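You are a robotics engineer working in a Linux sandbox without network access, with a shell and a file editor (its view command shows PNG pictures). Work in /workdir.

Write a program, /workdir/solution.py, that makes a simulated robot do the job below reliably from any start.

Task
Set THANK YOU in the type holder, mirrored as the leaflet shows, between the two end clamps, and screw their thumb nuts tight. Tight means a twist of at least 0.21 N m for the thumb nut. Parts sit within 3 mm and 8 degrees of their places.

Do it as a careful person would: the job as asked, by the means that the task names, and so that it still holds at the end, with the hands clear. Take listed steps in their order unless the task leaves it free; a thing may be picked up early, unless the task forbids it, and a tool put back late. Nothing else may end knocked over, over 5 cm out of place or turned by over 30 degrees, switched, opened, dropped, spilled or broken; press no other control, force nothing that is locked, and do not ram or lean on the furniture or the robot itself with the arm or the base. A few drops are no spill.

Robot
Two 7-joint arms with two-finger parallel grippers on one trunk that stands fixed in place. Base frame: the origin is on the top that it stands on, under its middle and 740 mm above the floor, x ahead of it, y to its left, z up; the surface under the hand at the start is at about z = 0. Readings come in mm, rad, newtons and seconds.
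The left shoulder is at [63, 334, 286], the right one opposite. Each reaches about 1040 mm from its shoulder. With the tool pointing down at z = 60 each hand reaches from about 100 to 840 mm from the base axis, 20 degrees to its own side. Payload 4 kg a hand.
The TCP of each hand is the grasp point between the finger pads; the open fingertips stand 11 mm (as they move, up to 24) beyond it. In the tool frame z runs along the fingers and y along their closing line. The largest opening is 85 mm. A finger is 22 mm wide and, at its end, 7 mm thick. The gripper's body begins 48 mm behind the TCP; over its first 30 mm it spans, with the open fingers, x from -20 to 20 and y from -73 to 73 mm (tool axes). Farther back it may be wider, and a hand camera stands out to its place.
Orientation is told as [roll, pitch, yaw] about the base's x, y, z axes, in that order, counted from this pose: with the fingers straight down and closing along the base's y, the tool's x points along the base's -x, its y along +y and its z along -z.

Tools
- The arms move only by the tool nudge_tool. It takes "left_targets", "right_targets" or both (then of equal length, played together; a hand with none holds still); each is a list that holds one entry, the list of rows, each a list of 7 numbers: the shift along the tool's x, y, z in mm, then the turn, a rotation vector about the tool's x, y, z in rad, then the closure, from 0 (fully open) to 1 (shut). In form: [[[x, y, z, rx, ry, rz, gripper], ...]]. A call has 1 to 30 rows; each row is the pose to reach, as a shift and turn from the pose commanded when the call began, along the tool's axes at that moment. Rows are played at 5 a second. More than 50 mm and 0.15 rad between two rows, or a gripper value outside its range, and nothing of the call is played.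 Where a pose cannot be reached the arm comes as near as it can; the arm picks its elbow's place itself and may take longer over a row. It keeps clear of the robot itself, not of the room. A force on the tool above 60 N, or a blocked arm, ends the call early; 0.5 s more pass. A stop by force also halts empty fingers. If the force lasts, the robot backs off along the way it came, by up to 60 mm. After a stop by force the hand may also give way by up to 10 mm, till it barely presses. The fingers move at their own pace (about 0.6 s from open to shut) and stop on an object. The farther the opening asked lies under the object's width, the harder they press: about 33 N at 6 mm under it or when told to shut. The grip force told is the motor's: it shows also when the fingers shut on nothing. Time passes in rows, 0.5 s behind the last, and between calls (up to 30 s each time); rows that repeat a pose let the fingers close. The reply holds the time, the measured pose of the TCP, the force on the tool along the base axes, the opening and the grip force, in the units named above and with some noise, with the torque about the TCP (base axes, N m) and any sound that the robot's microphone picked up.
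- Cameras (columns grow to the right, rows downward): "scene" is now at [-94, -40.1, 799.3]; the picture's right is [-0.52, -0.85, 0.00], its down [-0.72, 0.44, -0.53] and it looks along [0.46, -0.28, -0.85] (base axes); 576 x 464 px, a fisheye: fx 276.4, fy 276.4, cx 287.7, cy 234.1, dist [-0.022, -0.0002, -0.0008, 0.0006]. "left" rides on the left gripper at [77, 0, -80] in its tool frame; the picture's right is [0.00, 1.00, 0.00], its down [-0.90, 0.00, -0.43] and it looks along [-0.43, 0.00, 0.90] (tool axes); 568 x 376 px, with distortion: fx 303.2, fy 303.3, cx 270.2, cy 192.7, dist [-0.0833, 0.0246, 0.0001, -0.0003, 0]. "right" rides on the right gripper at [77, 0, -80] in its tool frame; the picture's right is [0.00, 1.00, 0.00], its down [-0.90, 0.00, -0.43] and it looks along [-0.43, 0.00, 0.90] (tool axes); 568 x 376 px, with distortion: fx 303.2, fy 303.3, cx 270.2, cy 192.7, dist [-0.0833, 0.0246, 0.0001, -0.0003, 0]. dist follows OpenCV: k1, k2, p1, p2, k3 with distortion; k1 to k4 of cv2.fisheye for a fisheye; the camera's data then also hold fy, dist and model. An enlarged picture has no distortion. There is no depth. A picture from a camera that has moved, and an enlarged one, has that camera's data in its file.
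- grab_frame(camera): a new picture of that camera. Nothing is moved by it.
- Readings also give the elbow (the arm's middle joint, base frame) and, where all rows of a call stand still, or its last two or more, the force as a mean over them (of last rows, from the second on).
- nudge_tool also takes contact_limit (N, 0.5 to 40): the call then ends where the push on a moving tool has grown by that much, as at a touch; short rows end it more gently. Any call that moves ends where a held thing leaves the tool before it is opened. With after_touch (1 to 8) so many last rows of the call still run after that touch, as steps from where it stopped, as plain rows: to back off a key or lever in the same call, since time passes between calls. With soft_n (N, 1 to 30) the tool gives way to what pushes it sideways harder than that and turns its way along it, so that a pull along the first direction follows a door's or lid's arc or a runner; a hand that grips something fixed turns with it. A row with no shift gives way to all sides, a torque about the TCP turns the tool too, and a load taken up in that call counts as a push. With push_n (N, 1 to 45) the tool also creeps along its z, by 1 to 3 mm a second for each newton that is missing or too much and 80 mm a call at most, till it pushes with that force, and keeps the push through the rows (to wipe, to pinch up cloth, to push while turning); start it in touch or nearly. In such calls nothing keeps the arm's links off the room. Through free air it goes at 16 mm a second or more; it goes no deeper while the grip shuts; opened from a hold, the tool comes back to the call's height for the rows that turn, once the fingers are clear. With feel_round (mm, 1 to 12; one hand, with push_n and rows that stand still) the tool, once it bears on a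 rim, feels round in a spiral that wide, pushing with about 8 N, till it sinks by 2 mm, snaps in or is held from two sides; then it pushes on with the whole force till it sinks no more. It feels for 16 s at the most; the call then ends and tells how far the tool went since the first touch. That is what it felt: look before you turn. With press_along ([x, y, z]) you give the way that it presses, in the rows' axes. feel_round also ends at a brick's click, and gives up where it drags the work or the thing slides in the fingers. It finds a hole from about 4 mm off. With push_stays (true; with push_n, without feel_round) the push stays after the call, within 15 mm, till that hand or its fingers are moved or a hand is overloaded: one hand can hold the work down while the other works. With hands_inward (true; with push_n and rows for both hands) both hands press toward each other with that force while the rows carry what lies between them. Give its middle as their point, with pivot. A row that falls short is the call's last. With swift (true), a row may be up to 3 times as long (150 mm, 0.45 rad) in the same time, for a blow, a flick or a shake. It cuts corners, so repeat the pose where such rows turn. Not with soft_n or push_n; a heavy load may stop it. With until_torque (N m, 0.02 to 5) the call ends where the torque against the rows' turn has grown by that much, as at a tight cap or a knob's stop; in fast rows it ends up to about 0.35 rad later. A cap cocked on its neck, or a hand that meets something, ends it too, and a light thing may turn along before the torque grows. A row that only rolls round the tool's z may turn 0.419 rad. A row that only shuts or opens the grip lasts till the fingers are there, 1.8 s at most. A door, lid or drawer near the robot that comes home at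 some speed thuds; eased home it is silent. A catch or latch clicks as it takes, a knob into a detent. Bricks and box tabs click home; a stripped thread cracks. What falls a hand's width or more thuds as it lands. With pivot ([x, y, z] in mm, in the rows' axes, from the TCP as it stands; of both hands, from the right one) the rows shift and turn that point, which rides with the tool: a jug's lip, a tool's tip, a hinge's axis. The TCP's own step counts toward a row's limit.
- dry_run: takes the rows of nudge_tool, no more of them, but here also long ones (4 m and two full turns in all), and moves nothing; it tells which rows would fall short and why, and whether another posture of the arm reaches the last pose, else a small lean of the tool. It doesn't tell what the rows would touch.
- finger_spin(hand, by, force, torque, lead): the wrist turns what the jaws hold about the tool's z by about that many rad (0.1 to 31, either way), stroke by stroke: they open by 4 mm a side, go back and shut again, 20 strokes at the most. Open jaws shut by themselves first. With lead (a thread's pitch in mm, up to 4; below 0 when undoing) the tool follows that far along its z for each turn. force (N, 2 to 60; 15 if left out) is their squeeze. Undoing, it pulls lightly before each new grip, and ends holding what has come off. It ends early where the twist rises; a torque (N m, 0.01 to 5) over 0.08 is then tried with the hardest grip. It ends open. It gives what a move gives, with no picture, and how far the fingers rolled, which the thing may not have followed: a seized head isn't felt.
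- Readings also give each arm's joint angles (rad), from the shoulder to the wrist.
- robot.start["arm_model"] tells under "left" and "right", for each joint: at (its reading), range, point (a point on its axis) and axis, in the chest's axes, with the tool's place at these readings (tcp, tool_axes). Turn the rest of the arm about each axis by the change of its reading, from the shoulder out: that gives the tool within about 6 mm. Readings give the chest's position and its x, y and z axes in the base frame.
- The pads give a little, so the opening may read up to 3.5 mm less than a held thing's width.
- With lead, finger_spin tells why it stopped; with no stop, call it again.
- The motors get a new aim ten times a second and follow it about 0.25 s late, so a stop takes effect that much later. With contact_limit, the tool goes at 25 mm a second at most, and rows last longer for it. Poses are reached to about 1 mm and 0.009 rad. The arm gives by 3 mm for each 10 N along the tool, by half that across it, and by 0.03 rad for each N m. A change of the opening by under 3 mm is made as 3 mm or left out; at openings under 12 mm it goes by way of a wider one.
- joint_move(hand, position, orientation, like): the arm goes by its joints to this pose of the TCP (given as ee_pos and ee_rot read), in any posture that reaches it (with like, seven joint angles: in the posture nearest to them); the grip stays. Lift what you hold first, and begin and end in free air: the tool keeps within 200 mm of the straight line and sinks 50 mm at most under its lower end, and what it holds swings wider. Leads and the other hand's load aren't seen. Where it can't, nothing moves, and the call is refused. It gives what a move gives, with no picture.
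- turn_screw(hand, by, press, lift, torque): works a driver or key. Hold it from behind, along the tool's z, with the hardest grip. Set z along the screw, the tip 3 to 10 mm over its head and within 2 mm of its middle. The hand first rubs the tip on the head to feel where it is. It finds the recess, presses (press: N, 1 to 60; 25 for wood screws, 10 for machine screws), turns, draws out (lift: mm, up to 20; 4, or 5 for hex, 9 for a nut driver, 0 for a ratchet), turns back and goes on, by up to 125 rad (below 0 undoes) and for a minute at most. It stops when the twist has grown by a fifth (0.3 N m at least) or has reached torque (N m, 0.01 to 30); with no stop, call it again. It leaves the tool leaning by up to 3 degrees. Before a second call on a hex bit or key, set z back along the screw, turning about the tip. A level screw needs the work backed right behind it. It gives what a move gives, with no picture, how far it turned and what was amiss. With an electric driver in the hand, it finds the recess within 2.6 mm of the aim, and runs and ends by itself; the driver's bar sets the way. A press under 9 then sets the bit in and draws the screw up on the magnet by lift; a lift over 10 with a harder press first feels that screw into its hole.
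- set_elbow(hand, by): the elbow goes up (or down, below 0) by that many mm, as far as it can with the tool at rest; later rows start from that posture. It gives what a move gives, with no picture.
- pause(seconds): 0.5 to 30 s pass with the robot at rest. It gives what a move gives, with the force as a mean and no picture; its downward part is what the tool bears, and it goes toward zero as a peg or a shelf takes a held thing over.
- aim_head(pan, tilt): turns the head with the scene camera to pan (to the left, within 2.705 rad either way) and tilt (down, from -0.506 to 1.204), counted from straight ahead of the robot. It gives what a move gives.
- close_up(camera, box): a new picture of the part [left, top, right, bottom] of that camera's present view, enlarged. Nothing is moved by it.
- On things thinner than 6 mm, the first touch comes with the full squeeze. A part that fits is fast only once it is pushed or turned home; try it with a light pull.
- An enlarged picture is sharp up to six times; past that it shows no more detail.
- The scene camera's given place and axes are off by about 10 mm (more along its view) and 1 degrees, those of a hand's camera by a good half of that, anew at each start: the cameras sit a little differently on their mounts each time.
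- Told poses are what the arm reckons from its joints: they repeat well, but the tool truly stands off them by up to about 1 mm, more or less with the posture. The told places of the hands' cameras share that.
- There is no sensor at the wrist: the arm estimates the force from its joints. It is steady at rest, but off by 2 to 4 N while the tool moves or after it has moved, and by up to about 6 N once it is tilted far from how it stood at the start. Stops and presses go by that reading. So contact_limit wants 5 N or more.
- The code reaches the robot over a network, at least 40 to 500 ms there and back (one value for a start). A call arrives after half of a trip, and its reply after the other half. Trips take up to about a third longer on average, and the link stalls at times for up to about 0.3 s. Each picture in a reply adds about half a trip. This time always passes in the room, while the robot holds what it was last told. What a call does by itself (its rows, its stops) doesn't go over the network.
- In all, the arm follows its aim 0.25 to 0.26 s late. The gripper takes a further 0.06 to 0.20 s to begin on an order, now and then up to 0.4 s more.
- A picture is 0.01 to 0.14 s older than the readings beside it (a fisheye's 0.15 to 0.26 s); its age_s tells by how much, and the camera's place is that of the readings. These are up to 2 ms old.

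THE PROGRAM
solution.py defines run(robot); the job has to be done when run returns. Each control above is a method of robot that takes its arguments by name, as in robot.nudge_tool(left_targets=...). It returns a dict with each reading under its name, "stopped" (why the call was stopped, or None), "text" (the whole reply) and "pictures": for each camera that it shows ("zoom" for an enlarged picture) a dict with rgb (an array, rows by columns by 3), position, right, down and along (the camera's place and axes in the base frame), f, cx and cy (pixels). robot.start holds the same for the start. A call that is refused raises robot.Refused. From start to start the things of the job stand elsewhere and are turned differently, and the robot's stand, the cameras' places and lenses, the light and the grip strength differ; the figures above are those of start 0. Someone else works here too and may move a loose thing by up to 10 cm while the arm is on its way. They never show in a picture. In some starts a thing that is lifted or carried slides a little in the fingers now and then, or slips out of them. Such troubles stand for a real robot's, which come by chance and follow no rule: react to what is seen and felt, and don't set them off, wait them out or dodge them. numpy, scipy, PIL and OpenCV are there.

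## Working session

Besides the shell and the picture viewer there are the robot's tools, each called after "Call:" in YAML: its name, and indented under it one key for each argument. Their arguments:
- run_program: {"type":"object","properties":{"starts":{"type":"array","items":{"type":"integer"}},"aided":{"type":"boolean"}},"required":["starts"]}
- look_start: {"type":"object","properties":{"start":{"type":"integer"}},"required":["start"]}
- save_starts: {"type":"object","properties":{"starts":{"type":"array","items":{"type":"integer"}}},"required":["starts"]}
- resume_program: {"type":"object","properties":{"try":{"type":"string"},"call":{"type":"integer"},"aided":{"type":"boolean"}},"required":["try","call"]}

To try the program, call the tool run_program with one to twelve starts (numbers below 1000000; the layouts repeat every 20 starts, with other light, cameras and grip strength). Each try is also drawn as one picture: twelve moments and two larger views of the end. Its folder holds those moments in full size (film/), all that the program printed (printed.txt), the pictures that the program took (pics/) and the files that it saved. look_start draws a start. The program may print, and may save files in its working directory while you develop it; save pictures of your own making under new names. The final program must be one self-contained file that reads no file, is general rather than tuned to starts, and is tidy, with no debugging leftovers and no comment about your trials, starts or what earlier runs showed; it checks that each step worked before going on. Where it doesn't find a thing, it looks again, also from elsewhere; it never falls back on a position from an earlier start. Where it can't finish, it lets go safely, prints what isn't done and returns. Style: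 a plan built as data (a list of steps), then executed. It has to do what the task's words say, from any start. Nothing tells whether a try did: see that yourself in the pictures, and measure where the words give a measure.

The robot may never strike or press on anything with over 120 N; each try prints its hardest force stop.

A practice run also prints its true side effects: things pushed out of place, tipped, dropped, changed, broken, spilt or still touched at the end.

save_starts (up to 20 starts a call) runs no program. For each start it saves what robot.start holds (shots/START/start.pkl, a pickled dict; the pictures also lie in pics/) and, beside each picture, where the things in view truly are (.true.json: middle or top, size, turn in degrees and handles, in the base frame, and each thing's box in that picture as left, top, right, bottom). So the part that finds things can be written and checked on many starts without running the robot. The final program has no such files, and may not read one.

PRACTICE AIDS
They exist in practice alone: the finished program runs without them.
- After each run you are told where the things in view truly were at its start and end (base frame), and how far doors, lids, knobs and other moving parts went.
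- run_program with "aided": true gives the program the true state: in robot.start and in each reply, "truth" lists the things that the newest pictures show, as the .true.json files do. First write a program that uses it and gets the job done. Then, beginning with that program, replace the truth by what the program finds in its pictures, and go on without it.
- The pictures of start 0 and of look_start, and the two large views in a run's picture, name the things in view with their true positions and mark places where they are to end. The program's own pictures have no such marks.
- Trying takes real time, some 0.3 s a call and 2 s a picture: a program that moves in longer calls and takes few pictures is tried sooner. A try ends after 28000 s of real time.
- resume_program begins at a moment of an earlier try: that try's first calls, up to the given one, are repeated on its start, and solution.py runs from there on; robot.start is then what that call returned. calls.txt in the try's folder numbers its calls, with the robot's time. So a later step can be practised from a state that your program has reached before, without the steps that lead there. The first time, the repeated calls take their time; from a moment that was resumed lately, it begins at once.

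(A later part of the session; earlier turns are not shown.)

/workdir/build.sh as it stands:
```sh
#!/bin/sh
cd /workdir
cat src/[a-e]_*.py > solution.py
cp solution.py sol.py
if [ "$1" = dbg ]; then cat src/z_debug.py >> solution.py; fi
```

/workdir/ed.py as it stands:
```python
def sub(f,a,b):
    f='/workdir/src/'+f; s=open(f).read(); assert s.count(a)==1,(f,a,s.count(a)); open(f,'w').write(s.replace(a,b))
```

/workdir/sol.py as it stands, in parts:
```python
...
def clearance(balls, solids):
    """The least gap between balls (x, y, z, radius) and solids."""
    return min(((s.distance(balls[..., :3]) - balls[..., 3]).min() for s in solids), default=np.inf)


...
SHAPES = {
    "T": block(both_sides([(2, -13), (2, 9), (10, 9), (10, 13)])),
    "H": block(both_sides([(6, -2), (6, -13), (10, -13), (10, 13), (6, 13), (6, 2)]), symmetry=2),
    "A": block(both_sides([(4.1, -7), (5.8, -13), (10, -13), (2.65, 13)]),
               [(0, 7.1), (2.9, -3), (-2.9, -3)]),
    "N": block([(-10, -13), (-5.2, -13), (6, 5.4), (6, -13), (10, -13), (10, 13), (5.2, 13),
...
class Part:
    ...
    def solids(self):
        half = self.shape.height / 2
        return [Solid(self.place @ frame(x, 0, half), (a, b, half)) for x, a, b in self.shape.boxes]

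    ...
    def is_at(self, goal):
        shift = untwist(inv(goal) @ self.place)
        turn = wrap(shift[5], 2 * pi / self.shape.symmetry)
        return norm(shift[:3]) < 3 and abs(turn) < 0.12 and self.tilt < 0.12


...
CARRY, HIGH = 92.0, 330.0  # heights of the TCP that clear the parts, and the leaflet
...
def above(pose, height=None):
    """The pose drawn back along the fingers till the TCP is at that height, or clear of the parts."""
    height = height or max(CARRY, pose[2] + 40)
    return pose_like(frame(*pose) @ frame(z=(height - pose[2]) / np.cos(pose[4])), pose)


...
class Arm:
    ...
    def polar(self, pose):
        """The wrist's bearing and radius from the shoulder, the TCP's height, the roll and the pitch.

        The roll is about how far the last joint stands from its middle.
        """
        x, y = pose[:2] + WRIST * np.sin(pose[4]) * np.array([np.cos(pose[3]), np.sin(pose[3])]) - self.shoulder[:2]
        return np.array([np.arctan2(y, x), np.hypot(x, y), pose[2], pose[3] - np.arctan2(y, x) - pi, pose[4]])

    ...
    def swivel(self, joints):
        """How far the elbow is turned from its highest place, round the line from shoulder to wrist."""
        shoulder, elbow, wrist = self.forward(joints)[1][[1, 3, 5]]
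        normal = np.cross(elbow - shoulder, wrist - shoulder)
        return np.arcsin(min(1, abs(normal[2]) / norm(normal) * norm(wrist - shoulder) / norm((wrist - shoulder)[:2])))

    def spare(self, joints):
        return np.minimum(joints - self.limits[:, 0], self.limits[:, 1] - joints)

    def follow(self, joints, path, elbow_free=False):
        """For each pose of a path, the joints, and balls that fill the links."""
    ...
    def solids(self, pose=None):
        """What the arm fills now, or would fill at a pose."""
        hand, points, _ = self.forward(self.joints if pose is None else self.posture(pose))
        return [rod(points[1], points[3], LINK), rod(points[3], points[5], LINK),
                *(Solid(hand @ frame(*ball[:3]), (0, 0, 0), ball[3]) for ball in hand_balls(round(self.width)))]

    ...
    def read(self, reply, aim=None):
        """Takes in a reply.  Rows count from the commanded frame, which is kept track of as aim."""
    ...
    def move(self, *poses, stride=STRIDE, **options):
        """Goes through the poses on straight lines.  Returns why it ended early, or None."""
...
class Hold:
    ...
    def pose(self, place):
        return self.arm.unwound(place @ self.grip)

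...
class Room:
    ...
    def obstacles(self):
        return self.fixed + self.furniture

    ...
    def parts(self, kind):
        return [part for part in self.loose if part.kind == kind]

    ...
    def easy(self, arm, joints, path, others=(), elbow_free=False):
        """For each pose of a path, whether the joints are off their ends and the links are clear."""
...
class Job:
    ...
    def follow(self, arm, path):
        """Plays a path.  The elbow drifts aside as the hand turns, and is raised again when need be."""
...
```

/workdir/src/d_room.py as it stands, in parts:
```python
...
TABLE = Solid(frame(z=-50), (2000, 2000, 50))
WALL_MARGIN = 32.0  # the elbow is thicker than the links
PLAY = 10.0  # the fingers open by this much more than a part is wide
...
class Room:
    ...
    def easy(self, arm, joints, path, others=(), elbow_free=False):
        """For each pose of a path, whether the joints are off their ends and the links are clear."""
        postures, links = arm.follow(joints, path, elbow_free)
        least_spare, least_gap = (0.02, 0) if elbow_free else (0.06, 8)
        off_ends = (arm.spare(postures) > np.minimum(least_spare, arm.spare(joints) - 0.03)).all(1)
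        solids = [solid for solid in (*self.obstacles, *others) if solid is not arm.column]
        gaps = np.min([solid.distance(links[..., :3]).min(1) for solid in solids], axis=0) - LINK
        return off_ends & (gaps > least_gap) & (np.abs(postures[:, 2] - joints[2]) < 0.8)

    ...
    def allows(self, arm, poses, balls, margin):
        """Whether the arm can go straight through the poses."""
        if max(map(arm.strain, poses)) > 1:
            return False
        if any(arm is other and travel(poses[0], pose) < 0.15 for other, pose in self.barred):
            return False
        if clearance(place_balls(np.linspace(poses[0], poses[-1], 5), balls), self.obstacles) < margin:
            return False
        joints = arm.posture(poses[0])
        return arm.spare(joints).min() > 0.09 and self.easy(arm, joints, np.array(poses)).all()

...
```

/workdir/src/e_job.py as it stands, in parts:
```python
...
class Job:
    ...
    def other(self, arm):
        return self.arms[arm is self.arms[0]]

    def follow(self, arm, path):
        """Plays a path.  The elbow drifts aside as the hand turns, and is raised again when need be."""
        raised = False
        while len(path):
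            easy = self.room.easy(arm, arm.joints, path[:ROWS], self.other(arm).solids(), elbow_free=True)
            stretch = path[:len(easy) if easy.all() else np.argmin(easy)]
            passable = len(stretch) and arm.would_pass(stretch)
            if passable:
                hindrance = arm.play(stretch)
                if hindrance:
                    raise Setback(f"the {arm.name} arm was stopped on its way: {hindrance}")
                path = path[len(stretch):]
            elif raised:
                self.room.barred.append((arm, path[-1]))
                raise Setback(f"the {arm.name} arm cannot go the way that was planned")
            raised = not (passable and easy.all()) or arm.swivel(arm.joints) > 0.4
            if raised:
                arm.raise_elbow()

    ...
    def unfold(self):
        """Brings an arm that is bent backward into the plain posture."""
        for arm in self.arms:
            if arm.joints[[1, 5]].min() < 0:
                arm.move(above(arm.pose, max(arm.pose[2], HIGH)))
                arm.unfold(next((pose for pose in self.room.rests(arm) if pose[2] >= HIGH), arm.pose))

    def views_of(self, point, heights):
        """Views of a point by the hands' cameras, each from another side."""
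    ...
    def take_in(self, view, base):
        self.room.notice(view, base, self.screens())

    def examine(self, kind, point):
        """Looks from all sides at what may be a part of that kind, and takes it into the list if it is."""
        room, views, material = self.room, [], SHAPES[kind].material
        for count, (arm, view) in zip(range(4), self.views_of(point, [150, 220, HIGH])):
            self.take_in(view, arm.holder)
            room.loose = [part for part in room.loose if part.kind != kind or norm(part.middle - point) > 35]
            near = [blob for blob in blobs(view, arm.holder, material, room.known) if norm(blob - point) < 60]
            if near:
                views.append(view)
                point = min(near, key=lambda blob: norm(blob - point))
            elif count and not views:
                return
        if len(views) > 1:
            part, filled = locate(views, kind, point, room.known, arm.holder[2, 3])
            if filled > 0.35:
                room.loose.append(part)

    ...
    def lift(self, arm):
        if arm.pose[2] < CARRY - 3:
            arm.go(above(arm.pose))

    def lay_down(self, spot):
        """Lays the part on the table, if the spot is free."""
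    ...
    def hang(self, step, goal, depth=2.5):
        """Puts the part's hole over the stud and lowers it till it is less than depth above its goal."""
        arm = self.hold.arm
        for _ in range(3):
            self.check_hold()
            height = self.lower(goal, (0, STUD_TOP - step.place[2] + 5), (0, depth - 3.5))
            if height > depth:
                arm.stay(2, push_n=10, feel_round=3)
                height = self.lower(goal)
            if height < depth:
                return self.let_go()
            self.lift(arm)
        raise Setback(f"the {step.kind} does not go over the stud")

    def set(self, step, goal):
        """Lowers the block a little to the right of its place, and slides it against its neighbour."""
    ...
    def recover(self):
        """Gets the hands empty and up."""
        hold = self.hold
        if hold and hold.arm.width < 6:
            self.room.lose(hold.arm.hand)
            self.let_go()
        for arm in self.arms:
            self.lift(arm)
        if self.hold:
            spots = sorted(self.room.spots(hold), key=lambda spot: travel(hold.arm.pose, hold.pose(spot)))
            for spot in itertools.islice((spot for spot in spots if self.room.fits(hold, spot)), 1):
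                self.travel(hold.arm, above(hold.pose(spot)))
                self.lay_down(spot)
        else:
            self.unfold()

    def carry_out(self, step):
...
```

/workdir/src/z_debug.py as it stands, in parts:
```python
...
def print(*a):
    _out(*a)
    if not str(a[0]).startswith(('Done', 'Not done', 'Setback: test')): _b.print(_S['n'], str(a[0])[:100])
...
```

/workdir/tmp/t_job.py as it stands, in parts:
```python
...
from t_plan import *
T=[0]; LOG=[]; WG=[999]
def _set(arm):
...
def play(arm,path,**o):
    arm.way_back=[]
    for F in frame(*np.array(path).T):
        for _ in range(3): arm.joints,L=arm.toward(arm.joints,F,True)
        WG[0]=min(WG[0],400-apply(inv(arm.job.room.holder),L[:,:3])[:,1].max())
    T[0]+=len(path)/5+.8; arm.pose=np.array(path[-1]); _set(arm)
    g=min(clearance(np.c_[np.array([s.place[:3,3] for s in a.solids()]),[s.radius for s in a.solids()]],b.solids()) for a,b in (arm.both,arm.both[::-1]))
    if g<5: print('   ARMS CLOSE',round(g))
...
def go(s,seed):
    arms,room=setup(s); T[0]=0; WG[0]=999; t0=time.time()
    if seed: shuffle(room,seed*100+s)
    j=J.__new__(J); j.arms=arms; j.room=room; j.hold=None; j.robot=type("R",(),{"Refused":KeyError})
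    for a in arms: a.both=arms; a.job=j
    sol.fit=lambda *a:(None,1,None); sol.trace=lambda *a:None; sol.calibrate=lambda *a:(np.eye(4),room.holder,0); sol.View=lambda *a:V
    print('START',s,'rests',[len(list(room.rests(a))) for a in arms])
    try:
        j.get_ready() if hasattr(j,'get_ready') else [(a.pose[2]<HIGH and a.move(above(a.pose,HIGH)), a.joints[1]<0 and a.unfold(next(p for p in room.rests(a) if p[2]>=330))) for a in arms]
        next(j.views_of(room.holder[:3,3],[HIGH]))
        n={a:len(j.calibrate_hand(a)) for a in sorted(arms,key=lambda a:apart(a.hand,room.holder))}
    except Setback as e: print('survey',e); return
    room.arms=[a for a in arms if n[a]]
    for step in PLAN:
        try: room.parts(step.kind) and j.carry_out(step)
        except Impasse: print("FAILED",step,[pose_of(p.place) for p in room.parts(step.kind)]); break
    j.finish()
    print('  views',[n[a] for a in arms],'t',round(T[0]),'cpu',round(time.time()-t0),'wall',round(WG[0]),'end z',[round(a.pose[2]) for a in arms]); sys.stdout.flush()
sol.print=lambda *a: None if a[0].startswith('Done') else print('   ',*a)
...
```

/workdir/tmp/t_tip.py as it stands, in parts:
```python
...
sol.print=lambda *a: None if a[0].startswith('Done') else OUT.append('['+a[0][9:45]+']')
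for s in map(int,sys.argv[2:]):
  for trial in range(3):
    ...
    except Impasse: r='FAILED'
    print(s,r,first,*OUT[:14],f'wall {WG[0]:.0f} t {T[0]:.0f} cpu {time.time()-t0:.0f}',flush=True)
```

View /workdir/tmp/m.png

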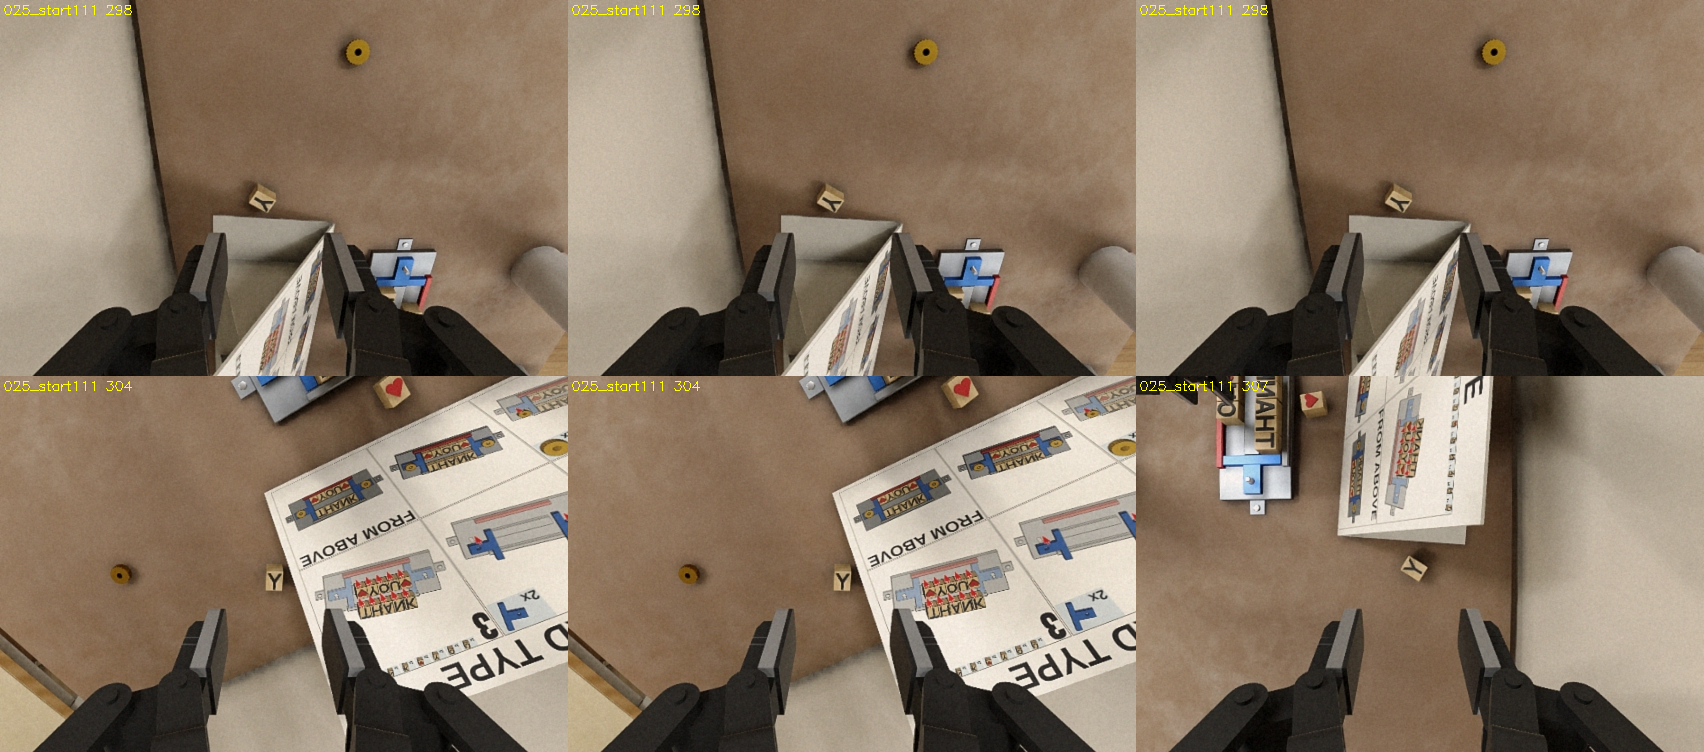

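```bash
cd /workdir && pkill -f "for s in 11"; pkill -f t_tip.py; cp tmp/tip_all.txt tmp/tip_old.txt; python3 - <<'E'
from ed import sub
sub('e_job.py', '''        """Looks from all sides at what may be a part of that kind, and takes it into the list if it is."""
        room, views, material = self.room, [], SHAPES[kind].material
        for count, (arm, view) in zip(range(4), self.views_of(point, [150, 220, HIGH])):
            self.take_in(view, arm.holder)
            room.loose = [part for part in room.loose if part.kind != kind or norm(part.middle - point) > 35]
''', '''        """Looks from all sides at what may be a part of that kind, and takes it into the list if it is.

        If the figure on its top shows at the same place from two sides, it stands upright.
        """
        room, views, sightings, material = self.room, [], [], SHAPES[kind].material
        for count, (arm, view) in zip(range(4), self.views_of(point, [150, 220, HIGH])):
            self.take_in(view, arm.holder)
            here = [part for part in room.parts(kind) if norm(part.middle - point) < 35]
            if any(part.is_at(other.place) for part in here for other in sightings):
                return
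            sightings += here
            room.loose = [part for part in room.loose if part not in here]
''')
sub('e_job.py', "arm.swivel(arm.joints) > 0.4", "arm.swivel(arm.joints) > min(0.4, arm.joints[5] / 2)")
sub('e_job.py', "                arm.move(above(arm.pose, max(arm.pose[2], HIGH)))\n", "                arm.move(np.r_[arm.pose[:2], max(arm.pose[2], HIGH), arm.pose[3:]])\n")
sub('e_job.py', '''            self.lift(arm)
        if self.hold:
''', '''            self.lift(arm)
        self.unfold()
        if self.hold:
''')
sub('e_job.py', '''                self.lay_down(spot)
        else:
            self.unfold()
''', '''                self.lay_down(spot)
''')
s=open('tmp/t_job.py').read()
s=s.replace("        WG[0]=min(","        WG[1]=min(WG[1],arm.joints[5])\n        WG[0]=min(").replace("WG=[999]","WG=[999,9]").replace("WG[0]=999;","WG[:]=999,9;").replace("'wall',round(WG[0]),","'wall',round(WG[0]),'q6',round(WG[1],2),")
open('tmp/t_job.py','w').write(s)
s=open('tmp/t_tip.py').read()
s=s.replace("WG[0]=999","WG[:]=999,9").replace("f'wall {WG[0]:.0f} t","f'wall {WG[0]:.0f} q6 {WG[1]:.2f} t")
open('tmp/t_tip.py','w').write(s)
E
./build.sh; export OMP_NUM_THREADS=1; (timeout 560 python3 tmp/t_tip.py 11 0 1 2 3 4 5 6 7 8 9 10 11 12 13 14 16 17 18 19 > tmp/o1.txt 2>&1 & timeout 560 python3 tmp/t_tip.py 12 0 1 2 3 4 5 6 7 8 9 10 11 12 13 14 16 17 18 19 > tmp/o2.txt 2>&1; wait); cat tmp/o1.txt tmp/o2.txt > tmp/o3.txt; wc -l tmp/o3.txt; grep "FAILED\|\[the \|q6 -\|q6 0.0" tmp/o3.txt | cut -c1-260; grep -c "\[the " tmp/tip_old.txt
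```

```text
86 tmp/o3.txt
0 ok nut [-228.  -12.    7.] tilt 3.1 l:nut:-0.7>0.9 [the left arm cannot go the way that ] r:nut:-0.7>0.9 r:nut:-0.0>-0.0F wall 206 q6 0.11 t 84 cpu 3
1 ok N [-198.   39.   14.] tilt 3.1 l:N:-0.7>0.9 [the left arm cannot go the way that ] r:N:-0.3>-0.3 r:N:-0.7>0.9 r:N:-0.0>-0.0F wall 169 q6 0.14 t 103 cpu 10
3 ok K [109. -78.  14.] tilt 3.1 r:K:-0.7>0.9 r:K:-0.0>-0.0 l:K:-0.7>0.9 l:K:-0.0>-0.0F wall 228 q6 0.03 t 106 cpu 13
4 ok K [  39. -163.   14.] tilt 3.1 r:K:-0.7>0.9 r:K:0.0>0.0 r:K:-0.7>0.9 r:K:-0.0>-0.0F wall 272 q6 0.09 t 91 cpu 7
4 ok nut [-260.  168.    7.] tilt 3.1 l:nut:-0.7>0.9 l:nut:-0.0>0.0 r:nut:-0.7>0.9 [the right arm has no clear way.] r:nut:-0.8>0.8 [the right arm has no clear way.] l:nut:0.0>0.0 l:nut:-0.7>0.9 l:nut:0.0>-0.0F wall 101 q6 0.41 t 121 cpu 79
5 ok K [ 155. -115.   12.] tilt 1.6 r:K:-0.7>0.9 r:K:-0.0>-0.0F wall 237 q6 0.06 t 57 cpu 4
6 ok nut [-381.  167.    7.] tilt 3.1 l:nut:-0.7>0.9 r:nut:-0.7>0.9 r:nut:0.0>-0.0F wall 113 q6 0.04 t 82 cpu 4
7 ok K [-11. -83.  14.] tilt 3.1 r:K:0.7>-0.9 r:K:0.0>-0.0 r:K:0.7>-0.9 [the right arm cannot go the way that] r:K:-0.7>0.9 r:K:0.0>-0.0F wall 146 q6 0.12 t 114 cpu 13
7 ok nut [-164.   60.    7.] tilt 3.1 r:nut:0.8>-0.8 r:nut:-0.0>-0.0 r:nut:-0.7>0.9 NONE [there is no way to take the nut.] r:nut:-0.0>-0.0 l:nut:-0.0>-0.0F wall 177 q6 0.07 t 119 cpu 107
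9 ok nut [-47.  83.   7.] tilt 3.1 l:nut:-0.0>-0.0 r:nut:-0.7>0.9 [the right arm has no clear way.] r:nut:0.9>-0.7 r:nut:0.0>0.0 r:nut:0.8>-0.8 l:nut:-0.0>-0.0F wall 135 q6 0.30 t 155 cpu 17
9 ok N [-246.  138.   14.] tilt 3.1 l:N:-0.7>0.9 [the left arm cannot go the way that ] r:N:-0.7>0.9 r:N:0.0>-0.0F wall 144 q6 0.10 t 103 cpu 5
10 ok nut [-497.   57.    7.] tilt 3.1 l:nut:-0.7>0.9 [the left arm cannot go the way that ] r:nut:-0.8>0.8 r:nut:-0.0>-0.0F wall 136 q6 0.03 t 82 cpu 5
10 ok nut [-161.   16.    7.] tilt 3.1 l:nut:-0.7>0.9 r:nut:-0.0>-0.0 r:nut:-0.7>0.9 r:nut:-0.0>-0.0F wall 129 q6 0.08 t 100 cpu 8
0 ok nut [-269.   -2.    7.] tilt 3.1 l:nut:-0.7>0.9 [the left arm cannot go the way that ] r:nut:-0.7>0.9 r:nut:0.0>-0.0F wall 206 q6 0.09 t 84 cpu 4
0 ok N [-95.  84.  16.] tilt 1.6 l:N:0.0>0.0 l:N:-0.7>0.9 r:N:-0.0>-0.0F wall 194 q6 0.05 t 68 cpu 4
5 ok K [142. -69.  16.] tilt 1.6 l:K:-0.7>0.9 [the left arm has no clear way.] l:K:0.7>-0.9 [the left arm has no clear way.] l:K:-0.8>0.8 [the left arm has no clear way.] l:K:-0.9>0.7 [the left arm has no clear way.] r:K:-0.0>-0.0 r:K:0.7>-0.9 [the right arm c
7 ok K [33. 79. 14.] tilt 3.1 r:K:0.7>-0.9 r:K:-0.0>-0.0 r:K:0.7>-0.9 [the right arm cannot go the way that] r:K:-0.7>0.9 r:K:-0.0>-0.0F wall 187 q6 0.02 t 106 cpu 11
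8 ok nut [-360.   61.    7.] tilt 3.1 l:nut:-0.7>0.9 [the left arm cannot go the way that ] r:nut:-0.7>0.9 r:nut:-0.0>-0.0F wall 129 q6 0.02 t 84 cpu 9
10 ok K [28. 79. 12.] tilt 1.6 l:K:0.0>0.0 l:K:0.7>-0.9 [the left arm cannot go the way that ] r:K:-0.7>0.9 r:K:-0.0>-0.0F wall 135 q6 0.19 t 76 cpu 5
10 ok nut [-288.   63.   14.] tilt 1.6 r:nut:-0.7>0.9 [the right arm has no clear way.] r:nut:0.8>-0.8 [the right arm has no clear way.] r:nut:-0.8>0.8 [the right arm has no clear way.] l:nut:0.0>0.0 r:nut:-0.7>0.9 r:nut:-0.0>-0.0F wall 156 q6 0.17 t 88 cpu 13
10 ok nut [-348.   23.   14.] tilt 1.6 l:nut:-0.7>0.9 [the left arm cannot go the way that ] [the left arm cannot go the way that ] l:nut:0.2>0.2 l:nut:-0.0>-0.0F wall 163 q6 0.04 t 69 cpu 5
18
```

```bash
cd /workdir && cp tmp/o3.txt tmp/tip_a.txt && python3 - <<'E'
from ed import sub
sub('d_room.py', "least_spare, least_gap = (0.02, 0) if elbow_free else (0.06, 8)", "least_spare, least_gap = (0.02, 0) if elbow_free else (SPARE, 8)")
sub('d_room.py', "return arm.spare(joints).min() > 0.09 and self.easy", "return (arm.spare(joints) > SPARE + 0.03).all() and self.easy")
sub('d_room.py', "WALL_MARGIN =", "SPARE = np.array([0.06, 0.06, 0.06, 0.06, 0.06, 0.22, 0.06])  # from the joints' ends; a straight wrist flips over\nWALL_MARGIN =")
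E
./build.sh; export OMP_NUM_THREADS=1; (timeout 560 python3 tmp/t_tip.py 11 0 1 2 3 4 5 6 7 8 9 10 11 12 13 14 16 17 18 19 > tmp/o1.txt 2>&1 & timeout 560 python3 tmp/t_tip.py 12 0 1 2 3 4 5 6 7 8 9 10 11 12 13 14 16 17 18 19 > tmp/o2.txt 2>&1; wait); cat tmp/o1.txt tmp/o2.txt > tmp/o3.txt; wc -l tmp/o3.txt; grep "FAILED\|\[the \|q6 -\|q6 0.0" tmp/o3.txt | cut -c1-260
```

```text
86 tmp/o3.txt
0 ok nut [-228.  -12.    7.] tilt 3.1 l:nut:-0.7>0.9 r:nut:0.0>0.0 r:nut:-0.7>0.9 r:nut:-0.0>-0.0F wall 194 q6 0.05 t 96 cpu 10
1 ok N [-198.   39.   14.] tilt 3.1 l:N:-0.7>0.9 [the left arm cannot go the way that ] r:N:-0.3>-0.3 r:N:-0.7>0.9 r:N:-0.0>-0.0F wall 169 q6 0.14 t 103 cpu 9
4 ok K [  39. -163.   14.] tilt 3.1 r:K:-0.7>0.9 r:K:0.0>0.0 r:K:-0.7>0.9 r:K:-0.0>-0.0F wall 272 q6 0.09 t 91 cpu 7
4 ok nut [-260.  168.    7.] tilt 3.1 l:nut:-0.7>0.9 l:nut:-0.0>0.0 r:nut:-0.7>0.9 [the right arm has no clear way.] r:nut:-0.8>0.8 [the right arm has no clear way.] l:nut:0.0>0.0 l:nut:-0.7>0.9 l:nut:0.0>-0.0F wall 101 q6 0.41 t 121 cpu 87
5 ok K [ 155. -115.   12.] tilt 1.6 r:K:-0.7>0.9 r:K:-0.0>-0.0F wall 237 q6 0.06 t 57 cpu 4
6 ok nut [-381.  167.    7.] tilt 3.1 l:nut:-0.7>0.9 r:nut:-0.7>0.9 r:nut:0.0>-0.0F wall 113 q6 0.04 t 82 cpu 4
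7 ok K [-11. -83.  14.] tilt 3.1 r:K:0.7>-0.9 r:K:0.0>-0.0 r:K:0.7>-0.9 [the right arm cannot go the way that] r:K:-0.7>0.9 r:K:0.0>-0.0F wall 146 q6 0.12 t 114 cpu 12
7 ok nut [-164.   60.    7.] tilt 3.1 r:nut:0.8>-0.8 r:nut:-0.0>-0.0 r:nut:-0.7>0.9 NONE [there is no way to take the nut.] r:nut:-0.0>-0.0 l:nut:-0.0>-0.0F wall 177 q6 0.07 t 119 cpu 86
9 ok nut [-47.  83.   7.] tilt 3.1 l:nut:-0.0>-0.0 r:nut:-0.7>0.9 [the right arm has no clear way.] r:nut:0.9>-0.7 r:nut:0.0>0.0 r:nut:0.8>-0.8 l:nut:-0.0>-0.0F wall 135 q6 0.30 t 155 cpu 14
9 ok N [-246.  138.   14.] tilt 3.1 l:N:-0.7>0.9 [the left arm cannot go the way that ] r:N:-0.7>0.9 r:N:0.0>-0.0F wall 144 q6 0.13 t 104 cpu 4
10 ok nut [-497.   57.    7.] tilt 3.1 l:nut:-0.7>0.9 [the left arm cannot go the way that ] r:nut:-0.8>0.8 r:nut:-0.0>-0.0F wall 136 q6 0.02 t 82 cpu 4
10 ok nut [-161.   16.    7.] tilt 3.1 l:nut:-0.7>0.9 r:nut:-0.0>-0.0 r:nut:-0.7>0.9 r:nut:-0.0>-0.0F wall 129 q6 0.08 t 100 cpu 6
0 ok nut [-269.   -2.    7.] tilt 3.1 l:nut:-0.7>0.9 [the left arm cannot go the way that ] r:nut:-0.7>0.9 r:nut:0.0>-0.0F wall 206 q6 0.09 t 84 cpu 6
0 ok N [-95.  84.  16.] tilt 1.6 l:N:0.0>0.0 l:N:-0.7>0.9 r:N:-0.0>-0.0F wall 194 q6 0.05 t 68 cpu 5
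1 ok nut [-119.   71.   14.] tilt 1.6 l:nut:-0.0>-0.0 l:nut:-0.7>0.9 [the left arm cannot go the way that ] l:nut:0.2>0.2 l:nut:-0.0>-0.0F wall 202 q6 0.11 t 82 cpu 8
5 ok K [142. -69.  16.] tilt 1.6 l:K:-0.7>0.9 [the left arm has no clear way.] l:K:0.7>-0.9 [the left arm has no clear way.] l:K:-0.8>0.8 [the left arm has no clear way.] l:K:-0.9>0.7 [the left arm has no clear way.] r:K:-0.0>-0.0 r:K:0.7>-0.9 [the right arm c
8 ok nut [-391.   87.    7.] tilt 3.1 l:nut:-0.8>0.8 l:nut:-0.0>-0.0 r:nut:-0.8>0.8 r:nut:-0.0>-0.0F wall 138 q6 0.04 t 103 cpu 9
8 ok nut [-360.   61.    7.] tilt 3.1 l:nut:-0.7>0.9 l:nut:0.0>0.0 r:nut:-0.8>0.8 r:nut:-0.0>-0.0F wall 129 q6 -0.06 t 103 cpu 10
8 ok nut [-401.    9.    7.] tilt 3.1 l:nut:-0.7>0.9 l:nut:-0.0>-0.0 r:nut:-0.8>0.8 r:nut:-0.0>-0.0F wall 135 q6 -0.09 t 106 cpu 10
10 ok K [28. 79. 12.] tilt 1.6 l:K:0.0>0.0 l:K:0.7>-0.9 [the left arm cannot go the way that ] r:K:-0.7>0.9 r:K:0.2>0.2 r:K:-0.0>-0.0F wall 135 q6 0.19 t 92 cpu 6
10 ok nut [-288.   63.   14.] tilt 1.6 r:nut:-0.7>0.9 [the right arm has no clear way.] l:nut:0.0>0.0 r:nut:-0.7>0.9 r:nut:0.1>0.1 r:nut:-0.0>-0.0F wall 156 q6 0.34 t 101 cpu 8
10 ok nut [-348.   23.   14.] tilt 1.6 l:nut:-0.7>0.9 [the left arm cannot go the way that ] [the left arm cannot go the way that ] l:nut:0.2>0.2 l:nut:-0.0>-0.0F wall 163 q6 0.04 t 69 cpu 5
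```

```bash
cd /workdir && cp tmp/o3.txt tmp/tip_b.txt && python3 - <<'E'
from ed import sub
sub('d_room.py', "least_spare, least_gap = (0.02, 0) if elbow_free else (SPARE, 8)", "least_spare, least_gap = (SPARE - 0.04, 0) if elbow_free else (SPARE, 8)")
E
./build.sh; export OMP_NUM_THREADS=1; (timeout 560 python3 tmp/t_tip.py 11 0 1 2 3 4 5 6 7 8 9 10 11 12 13 14 16 17 18 19 > tmp/o1.txt 2>&1 & timeout 560 python3 tmp/t_tip.py 12 0 1 2 3 4 5 6 7 8 9 10 11 12 13 14 16 17 18 19 > tmp/o2.txt 2>&1; wait); cat tmp/o1.txt tmp/o2.txt > tmp/o3.txt; wc -l tmp/o3.txt; grep "FAILED\|\[the \|q6 -\|q6 0.0" tmp/o3.txt | sed -E 's/\[the (left|right) arm cannot[^]]*\]/CANT/g; s/\[the (left|right) arm has no[^]]*\]/NOWAY/g' | cut -c1-220
```

```text
86 tmp/o3.txt
1 ok N [-198.   39.   14.] tilt 3.1 l:N:-0.7>0.9 CANT r:N:-0.3>-0.3 r:N:-0.7>0.9 r:N:-0.0>-0.0F wall 169 q6 0.33 t 106 cpu 8
4 ok nut [-260.  168.    7.] tilt 3.1 l:nut:-0.7>0.9 l:nut:-0.0>0.0 r:nut:-0.7>0.9 NOWAY r:nut:-0.8>0.8 NOWAY l:nut:0.0>0.0 l:nut:-0.7>0.9 l:nut:0.0>-0.0F wall 101 q6 0.41 t 121 cpu 73
5 ok K [ 155. -115.   12.] tilt 1.6 r:K:-0.7>0.9 CANT CANT CANT l:K:-0.1>-0.1 l:K:-0.0>-0.0F wall 199 q6 0.19 t 81 cpu 4
6 ok nut [-381.  167.    7.] tilt 3.1 l:nut:-0.7>0.9 CANT CANT r:nut:-0.7>0.9 r:nut:0.0>-0.0F wall 113 q6 0.19 t 89 cpu 5
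7 ok K [-11. -83.  14.] tilt 3.1 r:K:0.7>-0.9 r:K:0.0>-0.0 r:K:0.7>-0.9 CANT r:K:-0.7>0.9 r:K:0.0>-0.0F wall 182 q6 0.19 t 119 cpu 12
9 ok nut [-47.  83.   7.] tilt 3.1 l:nut:-0.0>-0.0 r:nut:-0.7>0.9 NOWAY r:nut:0.9>-0.7 r:nut:0.0>0.0 r:nut:0.8>-0.8 l:nut:-0.0>-0.0F wall 135 q6 0.30 t 155 cpu 14
9 ok N [-246.  138.   14.] tilt 3.1 l:N:-0.7>0.9 CANT CANT r:N:-0.7>0.9 r:N:0.0>-0.0F wall 171 q6 0.19 t 106 cpu 5
10 ok nut [-497.   57.    7.] tilt 3.1 l:nut:-0.7>0.9 CANT CANT CANT CANT CANT r:nut:-0.7>0.9 r:nut:-0.0>-0.0F wall 149 q6 0.18 t 93 cpu 4
0 ok nut [-269.   -2.    7.] tilt 3.1 l:nut:-0.7>0.9 CANT CANT CANT r:nut:-0.7>0.9 r:nut:0.0>-0.0F wall 202 q6 0.19 t 90 cpu 4
1 ok nut [-119.   71.   14.] tilt 1.6 l:nut:-0.0>-0.0 l:nut:-0.7>0.9 CANT l:nut:0.2>0.2 l:nut:-0.0>-0.0F wall 202 q6 0.31 t 84 cpu 5
5 ok K [142. -69.  16.] tilt 1.6 l:K:-0.7>0.9 NOWAY l:K:0.7>-0.9 NOWAY l:K:-0.8>0.8 NOWAY l:K:-0.9>0.7 NOWAY r:K:-0.0>-0.0 r:K:0.7>-0.9 CANT r:K:-0.7>0.9 r:K:-0.0>-0.0F wall 143 q6 0.23 t 90 cpu 16
6 ok nut [-163.   51.    7.] tilt 3.1 l:nut:-0.7>0.9 CANT r:nut:-0.0>-0.0 r:nut:-0.7>0.9 r:nut:-0.0>-0.0F wall 93 q6 0.17 t 105 cpu 7
7 ok K [33. 79. 14.] tilt 3.1 l:K:0.7>-0.9 r:K:0.7>-0.9 CANT r:K:-0.7>0.9 CANT r:K:-0.0>-0.0F wall 111 q6 0.22 t 95 cpu 5
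8 ok nut [-391.   87.    7.] tilt 3.1 l:nut:-0.8>0.8 CANT CANT r:nut:-0.7>0.9 r:nut:-0.0>-0.0F wall 122 q6 0.20 t 86 cpu 4
8 ok nut [-360.   61.    7.] tilt 3.1 l:nut:-0.7>0.9 CANT r:nut:-0.7>0.9 r:nut:-0.0>-0.0F wall 129 q6 0.21 t 88 cpu 8
8 ok nut [-401.    9.    7.] tilt 3.1 l:nut:-0.7>0.9 CANT r:nut:-0.7>0.9 r:nut:-0.0>-0.0F wall 135 q6 0.21 t 87 cpu 6
10 ok K [28. 79. 12.] tilt 1.6 l:K:0.0>0.0 l:K:0.7>-0.9 CANT r:K:-0.7>0.9 r:K:0.2>0.2 r:K:-0.0>-0.0F wall 135 q6 0.19 t 92 cpu 5
10 ok nut [-288.   63.   14.] tilt 1.6 r:nut:-0.7>0.9 NOWAY l:nut:0.0>0.0 r:nut:-0.7>0.9 r:nut:0.1>0.1 r:nut:-0.0>-0.0F wall 156 q6 0.34 t 101 cpu 8
10 ok nut [-348.   23.   14.] tilt 1.6 l:nut:-0.7>0.9 CANT CANT CANT CANT CANT r:nut:-0.0>-0.0F wall 162 q6 0.19 t 65 cpu 2
```

```bash
cd /workdir && cat > tmp/patch_dbg.py <<'E'
s=open('tmp/t_tip.py').read()
s=s.replace("for s in map(int,sys.argv[2:]):","""_f=Job.follow
def f(job,arm,path):
    try: return _f(job,arm,path)
    except Setback:
        k=np.argmin(norm(path-arm.pose,axis=1)); nxt=path[k+1 if norm(path[k]-arm.pose)<1e-3 else 0:][:2]
        print('   CANT',arm.name,'q',arm.joints,'free',arm.follow(arm.joints,nxt,True)[0][0],'fixed',arm.follow(arm.joints,nxt)[0][0],'polar',arm.polar(arm.pose),'easy',job.room.easy(arm,arm.joints,nxt,(),True),job.room.easy(arm,arm.joints,nxt,job.other(arm).solids(),True),'gap',round(clearance(arm.follow(arm.joints,nxt,True)[1][0],job.room.obstacles[:4]+job.room.furniture))); raise
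Job.follow=f
for s in map(int,sys.argv[2:]):""")
open('tmp/t_tip2.py','w').write(s)
E
python3 tmp/patch_dbg.py; export OMP_NUM_THREADS=1; (timeout 400 python3 tmp/t_tip2.py 11 0 1 2 3 4 5 6 7 8 9 10 > tmp/o1.txt 2>&1 & timeout 400 python3 tmp/t_tip2.py 12 0 1 2 3 4 5 6 7 8 9 10 > tmp/o2.txt 2>&1; wait); cat tmp/o1.txt tmp/o2.txt | grep "CANT " | sed -E 's/ +/ /g' | cut -c1-260
```

```text
 CANT left q [ 0.97 0.91 0. 1.33 -0.58 0.37 0.85] free [ 0.86 0.96 -0.22 1.37 -0.64 0.17 1.02] fixed [ 0.97 0.94 0. 1.38 -1.15 0.26 1.41] polar [ -0.97 578.64 92. -0.36 0.61] easy [False False] [False False] gap 172
 CANT right q [ 1.44 0.68 0. 1.8 0.8 0.36 -1.3 ] free [ 1.74 0.7 0.38 1.9 1.01 0.11 -1.59] fixed [ 1.49 0.68 0. 1.89 1.47 0.31 -1.96] polar [ 1.45 458.37 92. -0.59 0.48] easy [False False] [False False] gap 86
 CANT right q [ 1.44 0.68 0. 1.8 0.8 0.36 -1.3 ] free [ 1.66 0.72 0.31 1.84 0.98 0.14 -1.52] fixed [ 1.45 0.71 0. 1.84 1.38 0.31 -1.84] polar [ 1.45 458.37 92. -0.59 0.48] easy [False False] [False False] gap 99
 CANT right q [ 1.43 0.72 0. 1.78 1.14 0.31 -1.59] free [ 1.6 0.77 0.28 1.78 1.38 0.13 -1.88] fixed [ 1.42 0.76 0. 1.77 1.57 0.3 -1.97] polar [ 1.43 464.48 92. -0.55 0.58] easy [False False] [False False] gap 111
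 CANT left q [ 1.1 0.68 0. 1.82 -0.88 0.27 1.25] free [ 0.89 0.76 -0.33 1.81 -1. 0.07 1.48] fixed [ 1.11 0.72 0. 1.82 -1.51 0.26 1.89] polar [ -1.1 452.31 92. -0.43 0.51] easy [False False] [False False] gap 175
 CANT left q [ 1.1 0.68 0. 1.82 -0.88 0.27 1.25] free [ 0.98 0.74 -0.18 1.76 -0.95 0.18 1.39] fixed [ 1.1 0.73 0. 1.77 -1.22 0.27 1.6 ] polar [ -1.1 452.31 92. -0.43 0.51] easy [False False] [False False] gap 178
 CANT right q [ 1.44 0.61 0. 1.94 0.89 0.26 -1.29] free [ 1.94 0.64 0.64 2.1 1.09 -0.1 -1.62] fixed [ 1.47 0.6 0. 2.04 1.58 0.22 -2. ] polar [ 1.45 417.09 92. -0.46 0.47] easy [False False] [False False] gap 90
 CANT left q [ 1.18 0.72 0. 1.65 -0.52 0.36 0.85] free [ 1.08 0.77 -0.2 1.68 -0.6 0.16 0.98] fixed [ 1.2 0.76 0. 1.68 -1.08 0.25 1.39] polar [ -1.19 496.16 101.03 -0.39 0.48] easy [False False] [False False] gap 131
 CANT left q [ 1.19 0.77 0. 1.62 -0.82 0.3 1.14] free [ 1.07 0.84 -0.19 1.58 -0.89 0.17 1.28] fixed [ 1.19 0.82 0. 1.59 -1.23 0.27 1.54] polar [ -1.19 507.23 98.77 -0.4 0.58] easy [False False] [False False] gap 131
 CANT left q [ 0.96 0.57 0. 1.9 -0.45 0.37 0.85] free [ 0.81 0.61 -0.23 1.95 -0.55 0.18 1.01] fixed [ 0.98 0.59 0. 1.96 -1.02 0.26 1.43] polar [ -0.96 422.33 106.51 -0.44 0.37] easy [False False] [False False] gap 168
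 CANT left q [ 1. 0.59 0. 1.93 -0.82 0.27 1.21] free [ 0.83 0.65 -0.32 1.96 -0.96 0.06 1.4 ] fixed [ 1.05 0.62 0. 1.97 -1.47 0.23 1.85] polar [ -1.01 416.42 103.61 -0.44 0.47] easy [False False] [False False] gap 170
 CANT left q [ 1. 0.59 0. 1.93 -0.82 0.27 1.21] free [ 0.84 0.67 -0.23 1.88 -0.92 0.16 1.39] fixed [ 1. 0.65 0. 1.89 -1.26 0.27 1.67] polar [ -1.01 416.42 103.61 -0.44 0.47] easy [False False] [False False] gap 169
 CANT left q [ 1. 0.59 0. 1.93 -0.82 0.27 1.21] free [ 0.86 0.66 -0.26 1.91 -0.94 0.11 1.38] fixed [ 1.04 0.64 0. 1.92 -1.35 0.24 1.73] polar [ -1.01 416.42 103.61 -0.44 0.47] easy [False False] [False False] gap 170
 CANT left q [ 1.02 0.65 0. 1.88 -1.15 0.26 1.54] free [ 0.9 0.72 -0.21 1.83 -1.29 0.16 1.74] fixed [ 1.04 0.7 0. 1.83 -1.46 0.28 1.85] polar [ -1.02 434.12 101.29 -0.46 0.55] easy [False False] [False False] gap 172
 CANT left q [ 1.12 0.75 0. 1.66 -0.62 0.31 0.92] free [ 0.95 0.79 -0.27 1.71 -0.68 0.12 1.12] fixed [ 1.12 0.76 0. 1.71 -1.29 0.24 1.63] polar [ -1.12 497.42 92. -0.37 0.51] easy [False False] [False False] gap 169
 CANT left q [ 1.12 0.75 0. 1.66 -0.62 0.31 0.92] free [ 0.91 0.81 -0.25 1.65 -0.67 0.17 1.14] fixed [ 1.07 0.78 0. 1.66 -1.18 0.29 1.56] polar [ -1.12 497.42 92. -0.37 0.51] easy [False False] [False False] gap 167
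 CANT left q [ 1.12 0.75 0. 1.66 -0.62 0.31 0.92] free [ 0.97 0.81 -0.22 1.64 -0.67 0.17 1.1 ] fixed [ 1.11 0.79 0. 1.64 -1.14 0.28 1.48] polar [ -1.12 497.42 92. -0.37 0.51] easy [False False] [False False] gap 170
 CANT left q [ 0.97 0.91 0. 1.32 -0.49 0.34 0.69] free [ 0.83 0.94 -0.25 1.4 -0.52 0.12 0.89] fixed [ 0.97 0.92 0. 1.41 -1.17 0.22 1.4 ] polar [ -0.97 580.17 99.26 -0.27 0.62] easy [False False] [False False] gap 177
 CANT right q [ 1.47 0.6 0. 1.9 0.46 0.37 -0.89] free [ 1.71 0.58 0.27 2.05 0.58 0.15 -1.08] fixed [ 1.52 0.57 0. 2.04 1.11 0.25 -1.58] polar [ 1.47 425.96 92. -0.48 0.35] easy [False False] [False False] gap 81
 CANT left q [ 1.05 0.78 0. 1.67 1.18 0.35 -1.64] free [ 1.32 0.83 0.36 1.71 1.55 0.15 -2.13] fixed [ 1.09 0.82 0. 1.7 1.7 0.37 -2.14] polar [ -1.05 495.21 92. 0.58 0.63] easy [False True] [False True] gap 187
 CANT right q [ 1.29 0.33 0. 2.09 0.69 0.36 -1.11] free [ 1.59 0.41 0.29 2.16 1. 0.17 -1.46] fixed [ 1.37 0.41 0. 2.15 1.28 0.27 -1.72] polar [ 1.29 343.98 174.52 -0.51 0.49] easy [False False] [False False] gap 126
 CANT right q [1.52 0.61 0. 2.21 2.33 0.45 0.34] free [1.67 0.59 0.28 2.13 2.03 0.16 0.58] fixed [1.47 0.59 0. 2.12 1.81 0.3 0.84] polar [ 1.52 341.39 92. 2.61 -0.7 ] easy [False False] [False False] gap 87
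 CANT left q [ 1.05 0.52 0. 2.08 -0.73 0.26 1.17] free [ 0.74 0.6 -0.38 2.09 -0.88 0.07 1.42] fixed [ 1.02 0.56 0. 2.1 -1.41 0.24 1.89] polar [ -1.06 371.16 92. -0.48 0.38] easy [False False] [False False] gap 174
 CANT left q [ 1.05 0.52 0. 2.08 -0.73 0.26 1.17] free [ 0.82 0.6 -0.34 2.07 -0.88 0.06 1.37] fixed [ 1.07 0.57 0. 2.08 -1.43 0.22 1.87] polar [ -1.06 371.16 92. -0.48 0.38] easy [False False] [False False] gap 176
 CANT left q [ 0.89 0.41 0. 2.21 -0.52 0.29 0.98] free [ 0.68 0.47 -0.26 2.21 -0.67 0.15 1.18] fixed [ 0.88 0.45 0. 2.21 -1.1 0.24 1.59] polar [ -0.89 324.67 105.17 -0.5 0.3 ] easy [False False] [False False] gap 158
 CANT left q [ 1.08 0.31 0. 2.15 -0.37 0.38 0.72] free [ 0.8 0.41 -0.29 2.17 -0.61 0.17 1.04] fixed [ 1.03 0.39 0. 2.18 -1.02 0.24 1.44] polar [ -1.09 327.66 153.51 -0.39 0.36] easy [False False] [False False] gap 176
 CANT left q [ 1.08 0.61 0. 1.94 -0.93 0.29 1.4 ] free [ 0.6 0.67 -0.6 2.07 -1.21 -0.04 1.83] fixed [ 1.04 0.6 0. 2.06 -1.61 0.27 2.12] polar [ -1.08 416.54 92. -0.54 0.47] easy [False False] [False False] gap 169
 CANT left q [ 1.1 0.63 0. 1.92 -0.91 0.27 1.32] free [ 0.7 0.72 -0.55 1.97 -1.1 -0.05 1.66] fixed [ 1.09 0.64 0. 1.98 -1.61 0.25 2.03] polar [ -1.11 424.59 92. -0.47 0.48] easy [False False] [False False] gap 170
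 CANT left q [ 1.1 0.63 0. 1.92 -0.91 0.27 1.32] free [ 0.77 0.72 -0.52 1.95 -1.09 -0.05 1.61] fixed [ 1.13 0.65 0. 1.96 -1.62 0.23 2.01] polar [ -1.11 424.59 92. -0.47 0.48] easy [False False] [False False] gap 172
 CANT left q [ 1.1 0.63 0. 1.92 -0.91 0.27 1.32] free [ 0.85 0.72 -0.39 1.89 -1.08 0.04 1.58] fixed [ 1.11 0.68 0. 1.9 -1.59 0.25 1.99] polar [ -1.11 424.59 92. -0.47 0.48] easy [False False] [False False] gap 171
 CANT left q [ 1.1 0.63 0. 1.92 -0.91 0.27 1.32] free [ 0.92 0.7 -0.22 1.86 -1.02 0.16 1.51] fixed [ 1.07 0.68 0. 1.87 -1.31 0.28 1.74] polar [ -1.11 424.59 92. -0.47 0.48] easy [False False] [False False] gap 172
 CANT left q [ 1.1 0.63 0. 1.92 -0.91 0.27 1.32] free [ 0.96 0.7 -0.2 1.85 -1.01 0.16 1.47] fixed [ 1.1 0.69 0. 1.86 -1.29 0.27 1.7 ] polar [ -1.11 424.59 92. -0.47 0.48] easy [False False] [False False] gap 174
```

```bash
cd /workdir && python3 - <<'E'
from ed import sub
sub('d_room.py', "(SPARE - 0.04, 0) if elbow_free", "(SPARE / 3, 0) if elbow_free")
sub('d_room.py', "0.06, 0.22, 0.06])", "0.06, 0.4, 0.06])")
E
./build.sh; export OMP_NUM_THREADS=1; (timeout 560 python3 tmp/t_tip2.py 11 0 1 2 3 4 5 6 7 8 9 10 11 12 13 14 16 17 18 19 > tmp/o1.txt 2>&1 & timeout 560 python3 tmp/t_tip2.py 12 0 1 2 3 4 5 6 7 8 9 10 11 12 13 14 16 17 18 19 > tmp/o2.txt 2>&1; wait); cat tmp/o1.txt tmp/o2.txt > tmp/o3.txt; grep -c tilt tmp/o3.txt; grep "FAILED\|\[the \|q6 -\|q6 0.0\|CANT" tmp/o3.txt | sed -E 's/\[the (left|right) arm cannot[^]]*\]/CANT/g; s/\[the (left|right) arm has no[^]]*\]/NOWAY/g;s/ +/ /g' | cut -c1-240
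```

```text
10
```

```bash
cd /workdir && cut -c1-200 tmp/o3.txt; grep "^0 \|^1 " tmp/tip_b.txt | cut -c1-200 | head -12
```

```text
   examine
0 ok K [ 46. 120.  12.] tilt 1.6 l:T:-0.0>-0.0 NONE [there is no way to take the K.] l:K:0.0>0.0 l:K:-0.7>0.9 r:K:-0.0>-0.0F wall 204 q6 0.33 t 82 cpu 8
0 ok nut [-137.  -56.   14.] tilt 1.6 l:nut:0.8>-0.8 l:nut:-0.0>-0.0F wall 239 q6 0.67 t 47 cpu 5
0 ok nut [-228.  -12.    7.] tilt 3.1 l:nut:-0.7>0.9 r:nut:0.0>0.0 r:nut:-0.7>0.9 r:nut:0.4>0.4 l:nut:-0.0>-0.0F wall 200 q6 0.18 t 116 cpu 365
1 ok nut [-299.  141.   14.] tilt 1.6 l:nut:0.3>0.3 l:nut:-0.7>0.9 r:nut:-0.0>-0.0F wall 161 q6 0.42 t 66 cpu 4
1 ok K [  53. -101.   16.] tilt 1.6 l:K:0.0>0.0 r:K:-0.7>0.9 r:K:-0.0>-0.0F wall 191 q6 0.46 t 79 cpu 12
1 ok N [-198.   39.   14.] tilt 3.1 r:N:-0.7>0.9 l:N:-0.7>0.9 r:N:-0.0>-0.0F wall 160 q6 0.43 t 80 cpu 6
2 ok nut [-186.   81.   14.] tilt 1.6 l:nut:-0.0>0.0 l:nut:0.8>-0.8 r:nut:-0.0>-0.0F wall 207 q6 0.56 t 71 cpu 4
2 ok N [ -89. -127.   16.] tilt 1.6 r:N:-0.7>0.9 r:N:-0.0>-0.0F wall 162 q6 0.44 t 54 cpu 3
2 ok nut [-171.   47.   14.] tilt 1.6 l:nut:0.0>0.0 r:nut:-0.8>0.8 r:nut:-0.0>-0.0F wall 212 q6 0.56 t 80 cpu 10
0 ok nut [-237.  -32.   14.] tilt 1.6 l:nut:0.0>0.0 r:nut:-0.7>0.9 r:nut:0.4>0.4 l:nut:0.0>-0.0F wall 218 q6 0.49 t 89 cpu 297
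0 ok K [ 46. 120.  12.] tilt 1.6 l:T:-0.0>-0.0 NONE [there is no way to take the K.] l:K:0.0>0.0 l:K:-0.7>0.9 r:K:-0.0>-0.0F wall 204 q6 0.33 t 82 cpu 6
0 ok nut [-137.  -56.   14.] tilt 1.6 l:nut:0.8>-0.8 l:nut:-0.0>-0.0F wall 239 q6 0.67 t 47 cpu 8
0 ok nut [-228.  -12.    7.] tilt 3.1 l:nut:-0.7>0.9 r:nut:0.0>0.0 r:nut:-0.7>0.9 r:nut:-0.0>-0.0F wall 194 q6 0.05 t 96 cpu 10
1 ok nut [-299.  141.   14.] tilt 1.6 l:nut:0.3>0.3 l:nut:-0.7>0.9 l:nut:-0.0>-0.0F wall 161 q6 0.35 t 64 cpu 3
1 ok K [  53. -101.   16.] tilt 1.6 l:K:0.0>0.0 l:K:-0.7>0.9 l:K:-0.0>-0.0F wall 160 q6 0.33 t 65 cpu 13
1 ok N [-198.   39.   14.] tilt 3.1 l:N:-0.7>0.9 [the left arm cannot go the way that ] r:N:-0.3>-0.3 r:N:-0.7>0.9 r:N:-0.0>-0.0F wall 169 q6 0.14 t 103 cpu 9
0 ok nut [-237.  -32.   14.] tilt 1.6 l:nut:0.0>0.0 r:nut:-0.7>0.9 r:nut:-0.0>-0.0F wall 218 q6 0.41 t 70 cpu 8
0 ok nut [-269.   -2.    7.] tilt 3.1 l:nut:-0.7>0.9 [the left arm cannot go the way that ] r:nut:-0.7>0.9 r:nut:0.0>-0.0F wall 206 q6 0.09 t 84 cpu 6
0 ok N [-95.  84.  16.] tilt 1.6 l:N:0.0>0.0 l:N:-0.7>0.9 r:N:-0.0>-0.0F wall 194 q6 0.05 t 68 cpu 5
1 ok nut [-321.   95.    7.] tilt 3.1 l:nut:-0.7>0.9 l:nut:-0.7>0.9 l:nut:-0.0>-0.0F wall 161 q6 0.35 t 75 cpu 6
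1 ok nut [-119.   71.   14.] tilt 1.6 l:nut:-0.0>-0.0 l:nut:-0.7>0.9 [the left arm cannot go the way that ] l:nut:0.2>0.2 l:nut:-0.0>-0.0F wall 202 q6 0.11 t 82 cpu 8
1 ok nut [-197.   97.   14.] tilt 1.6 l:nut:0.0>-0.0 r:nut:0.8>-0.8 r:nut:-0.0>-0.0F wall 194 q6 0.28 t 68 cpu 5
```

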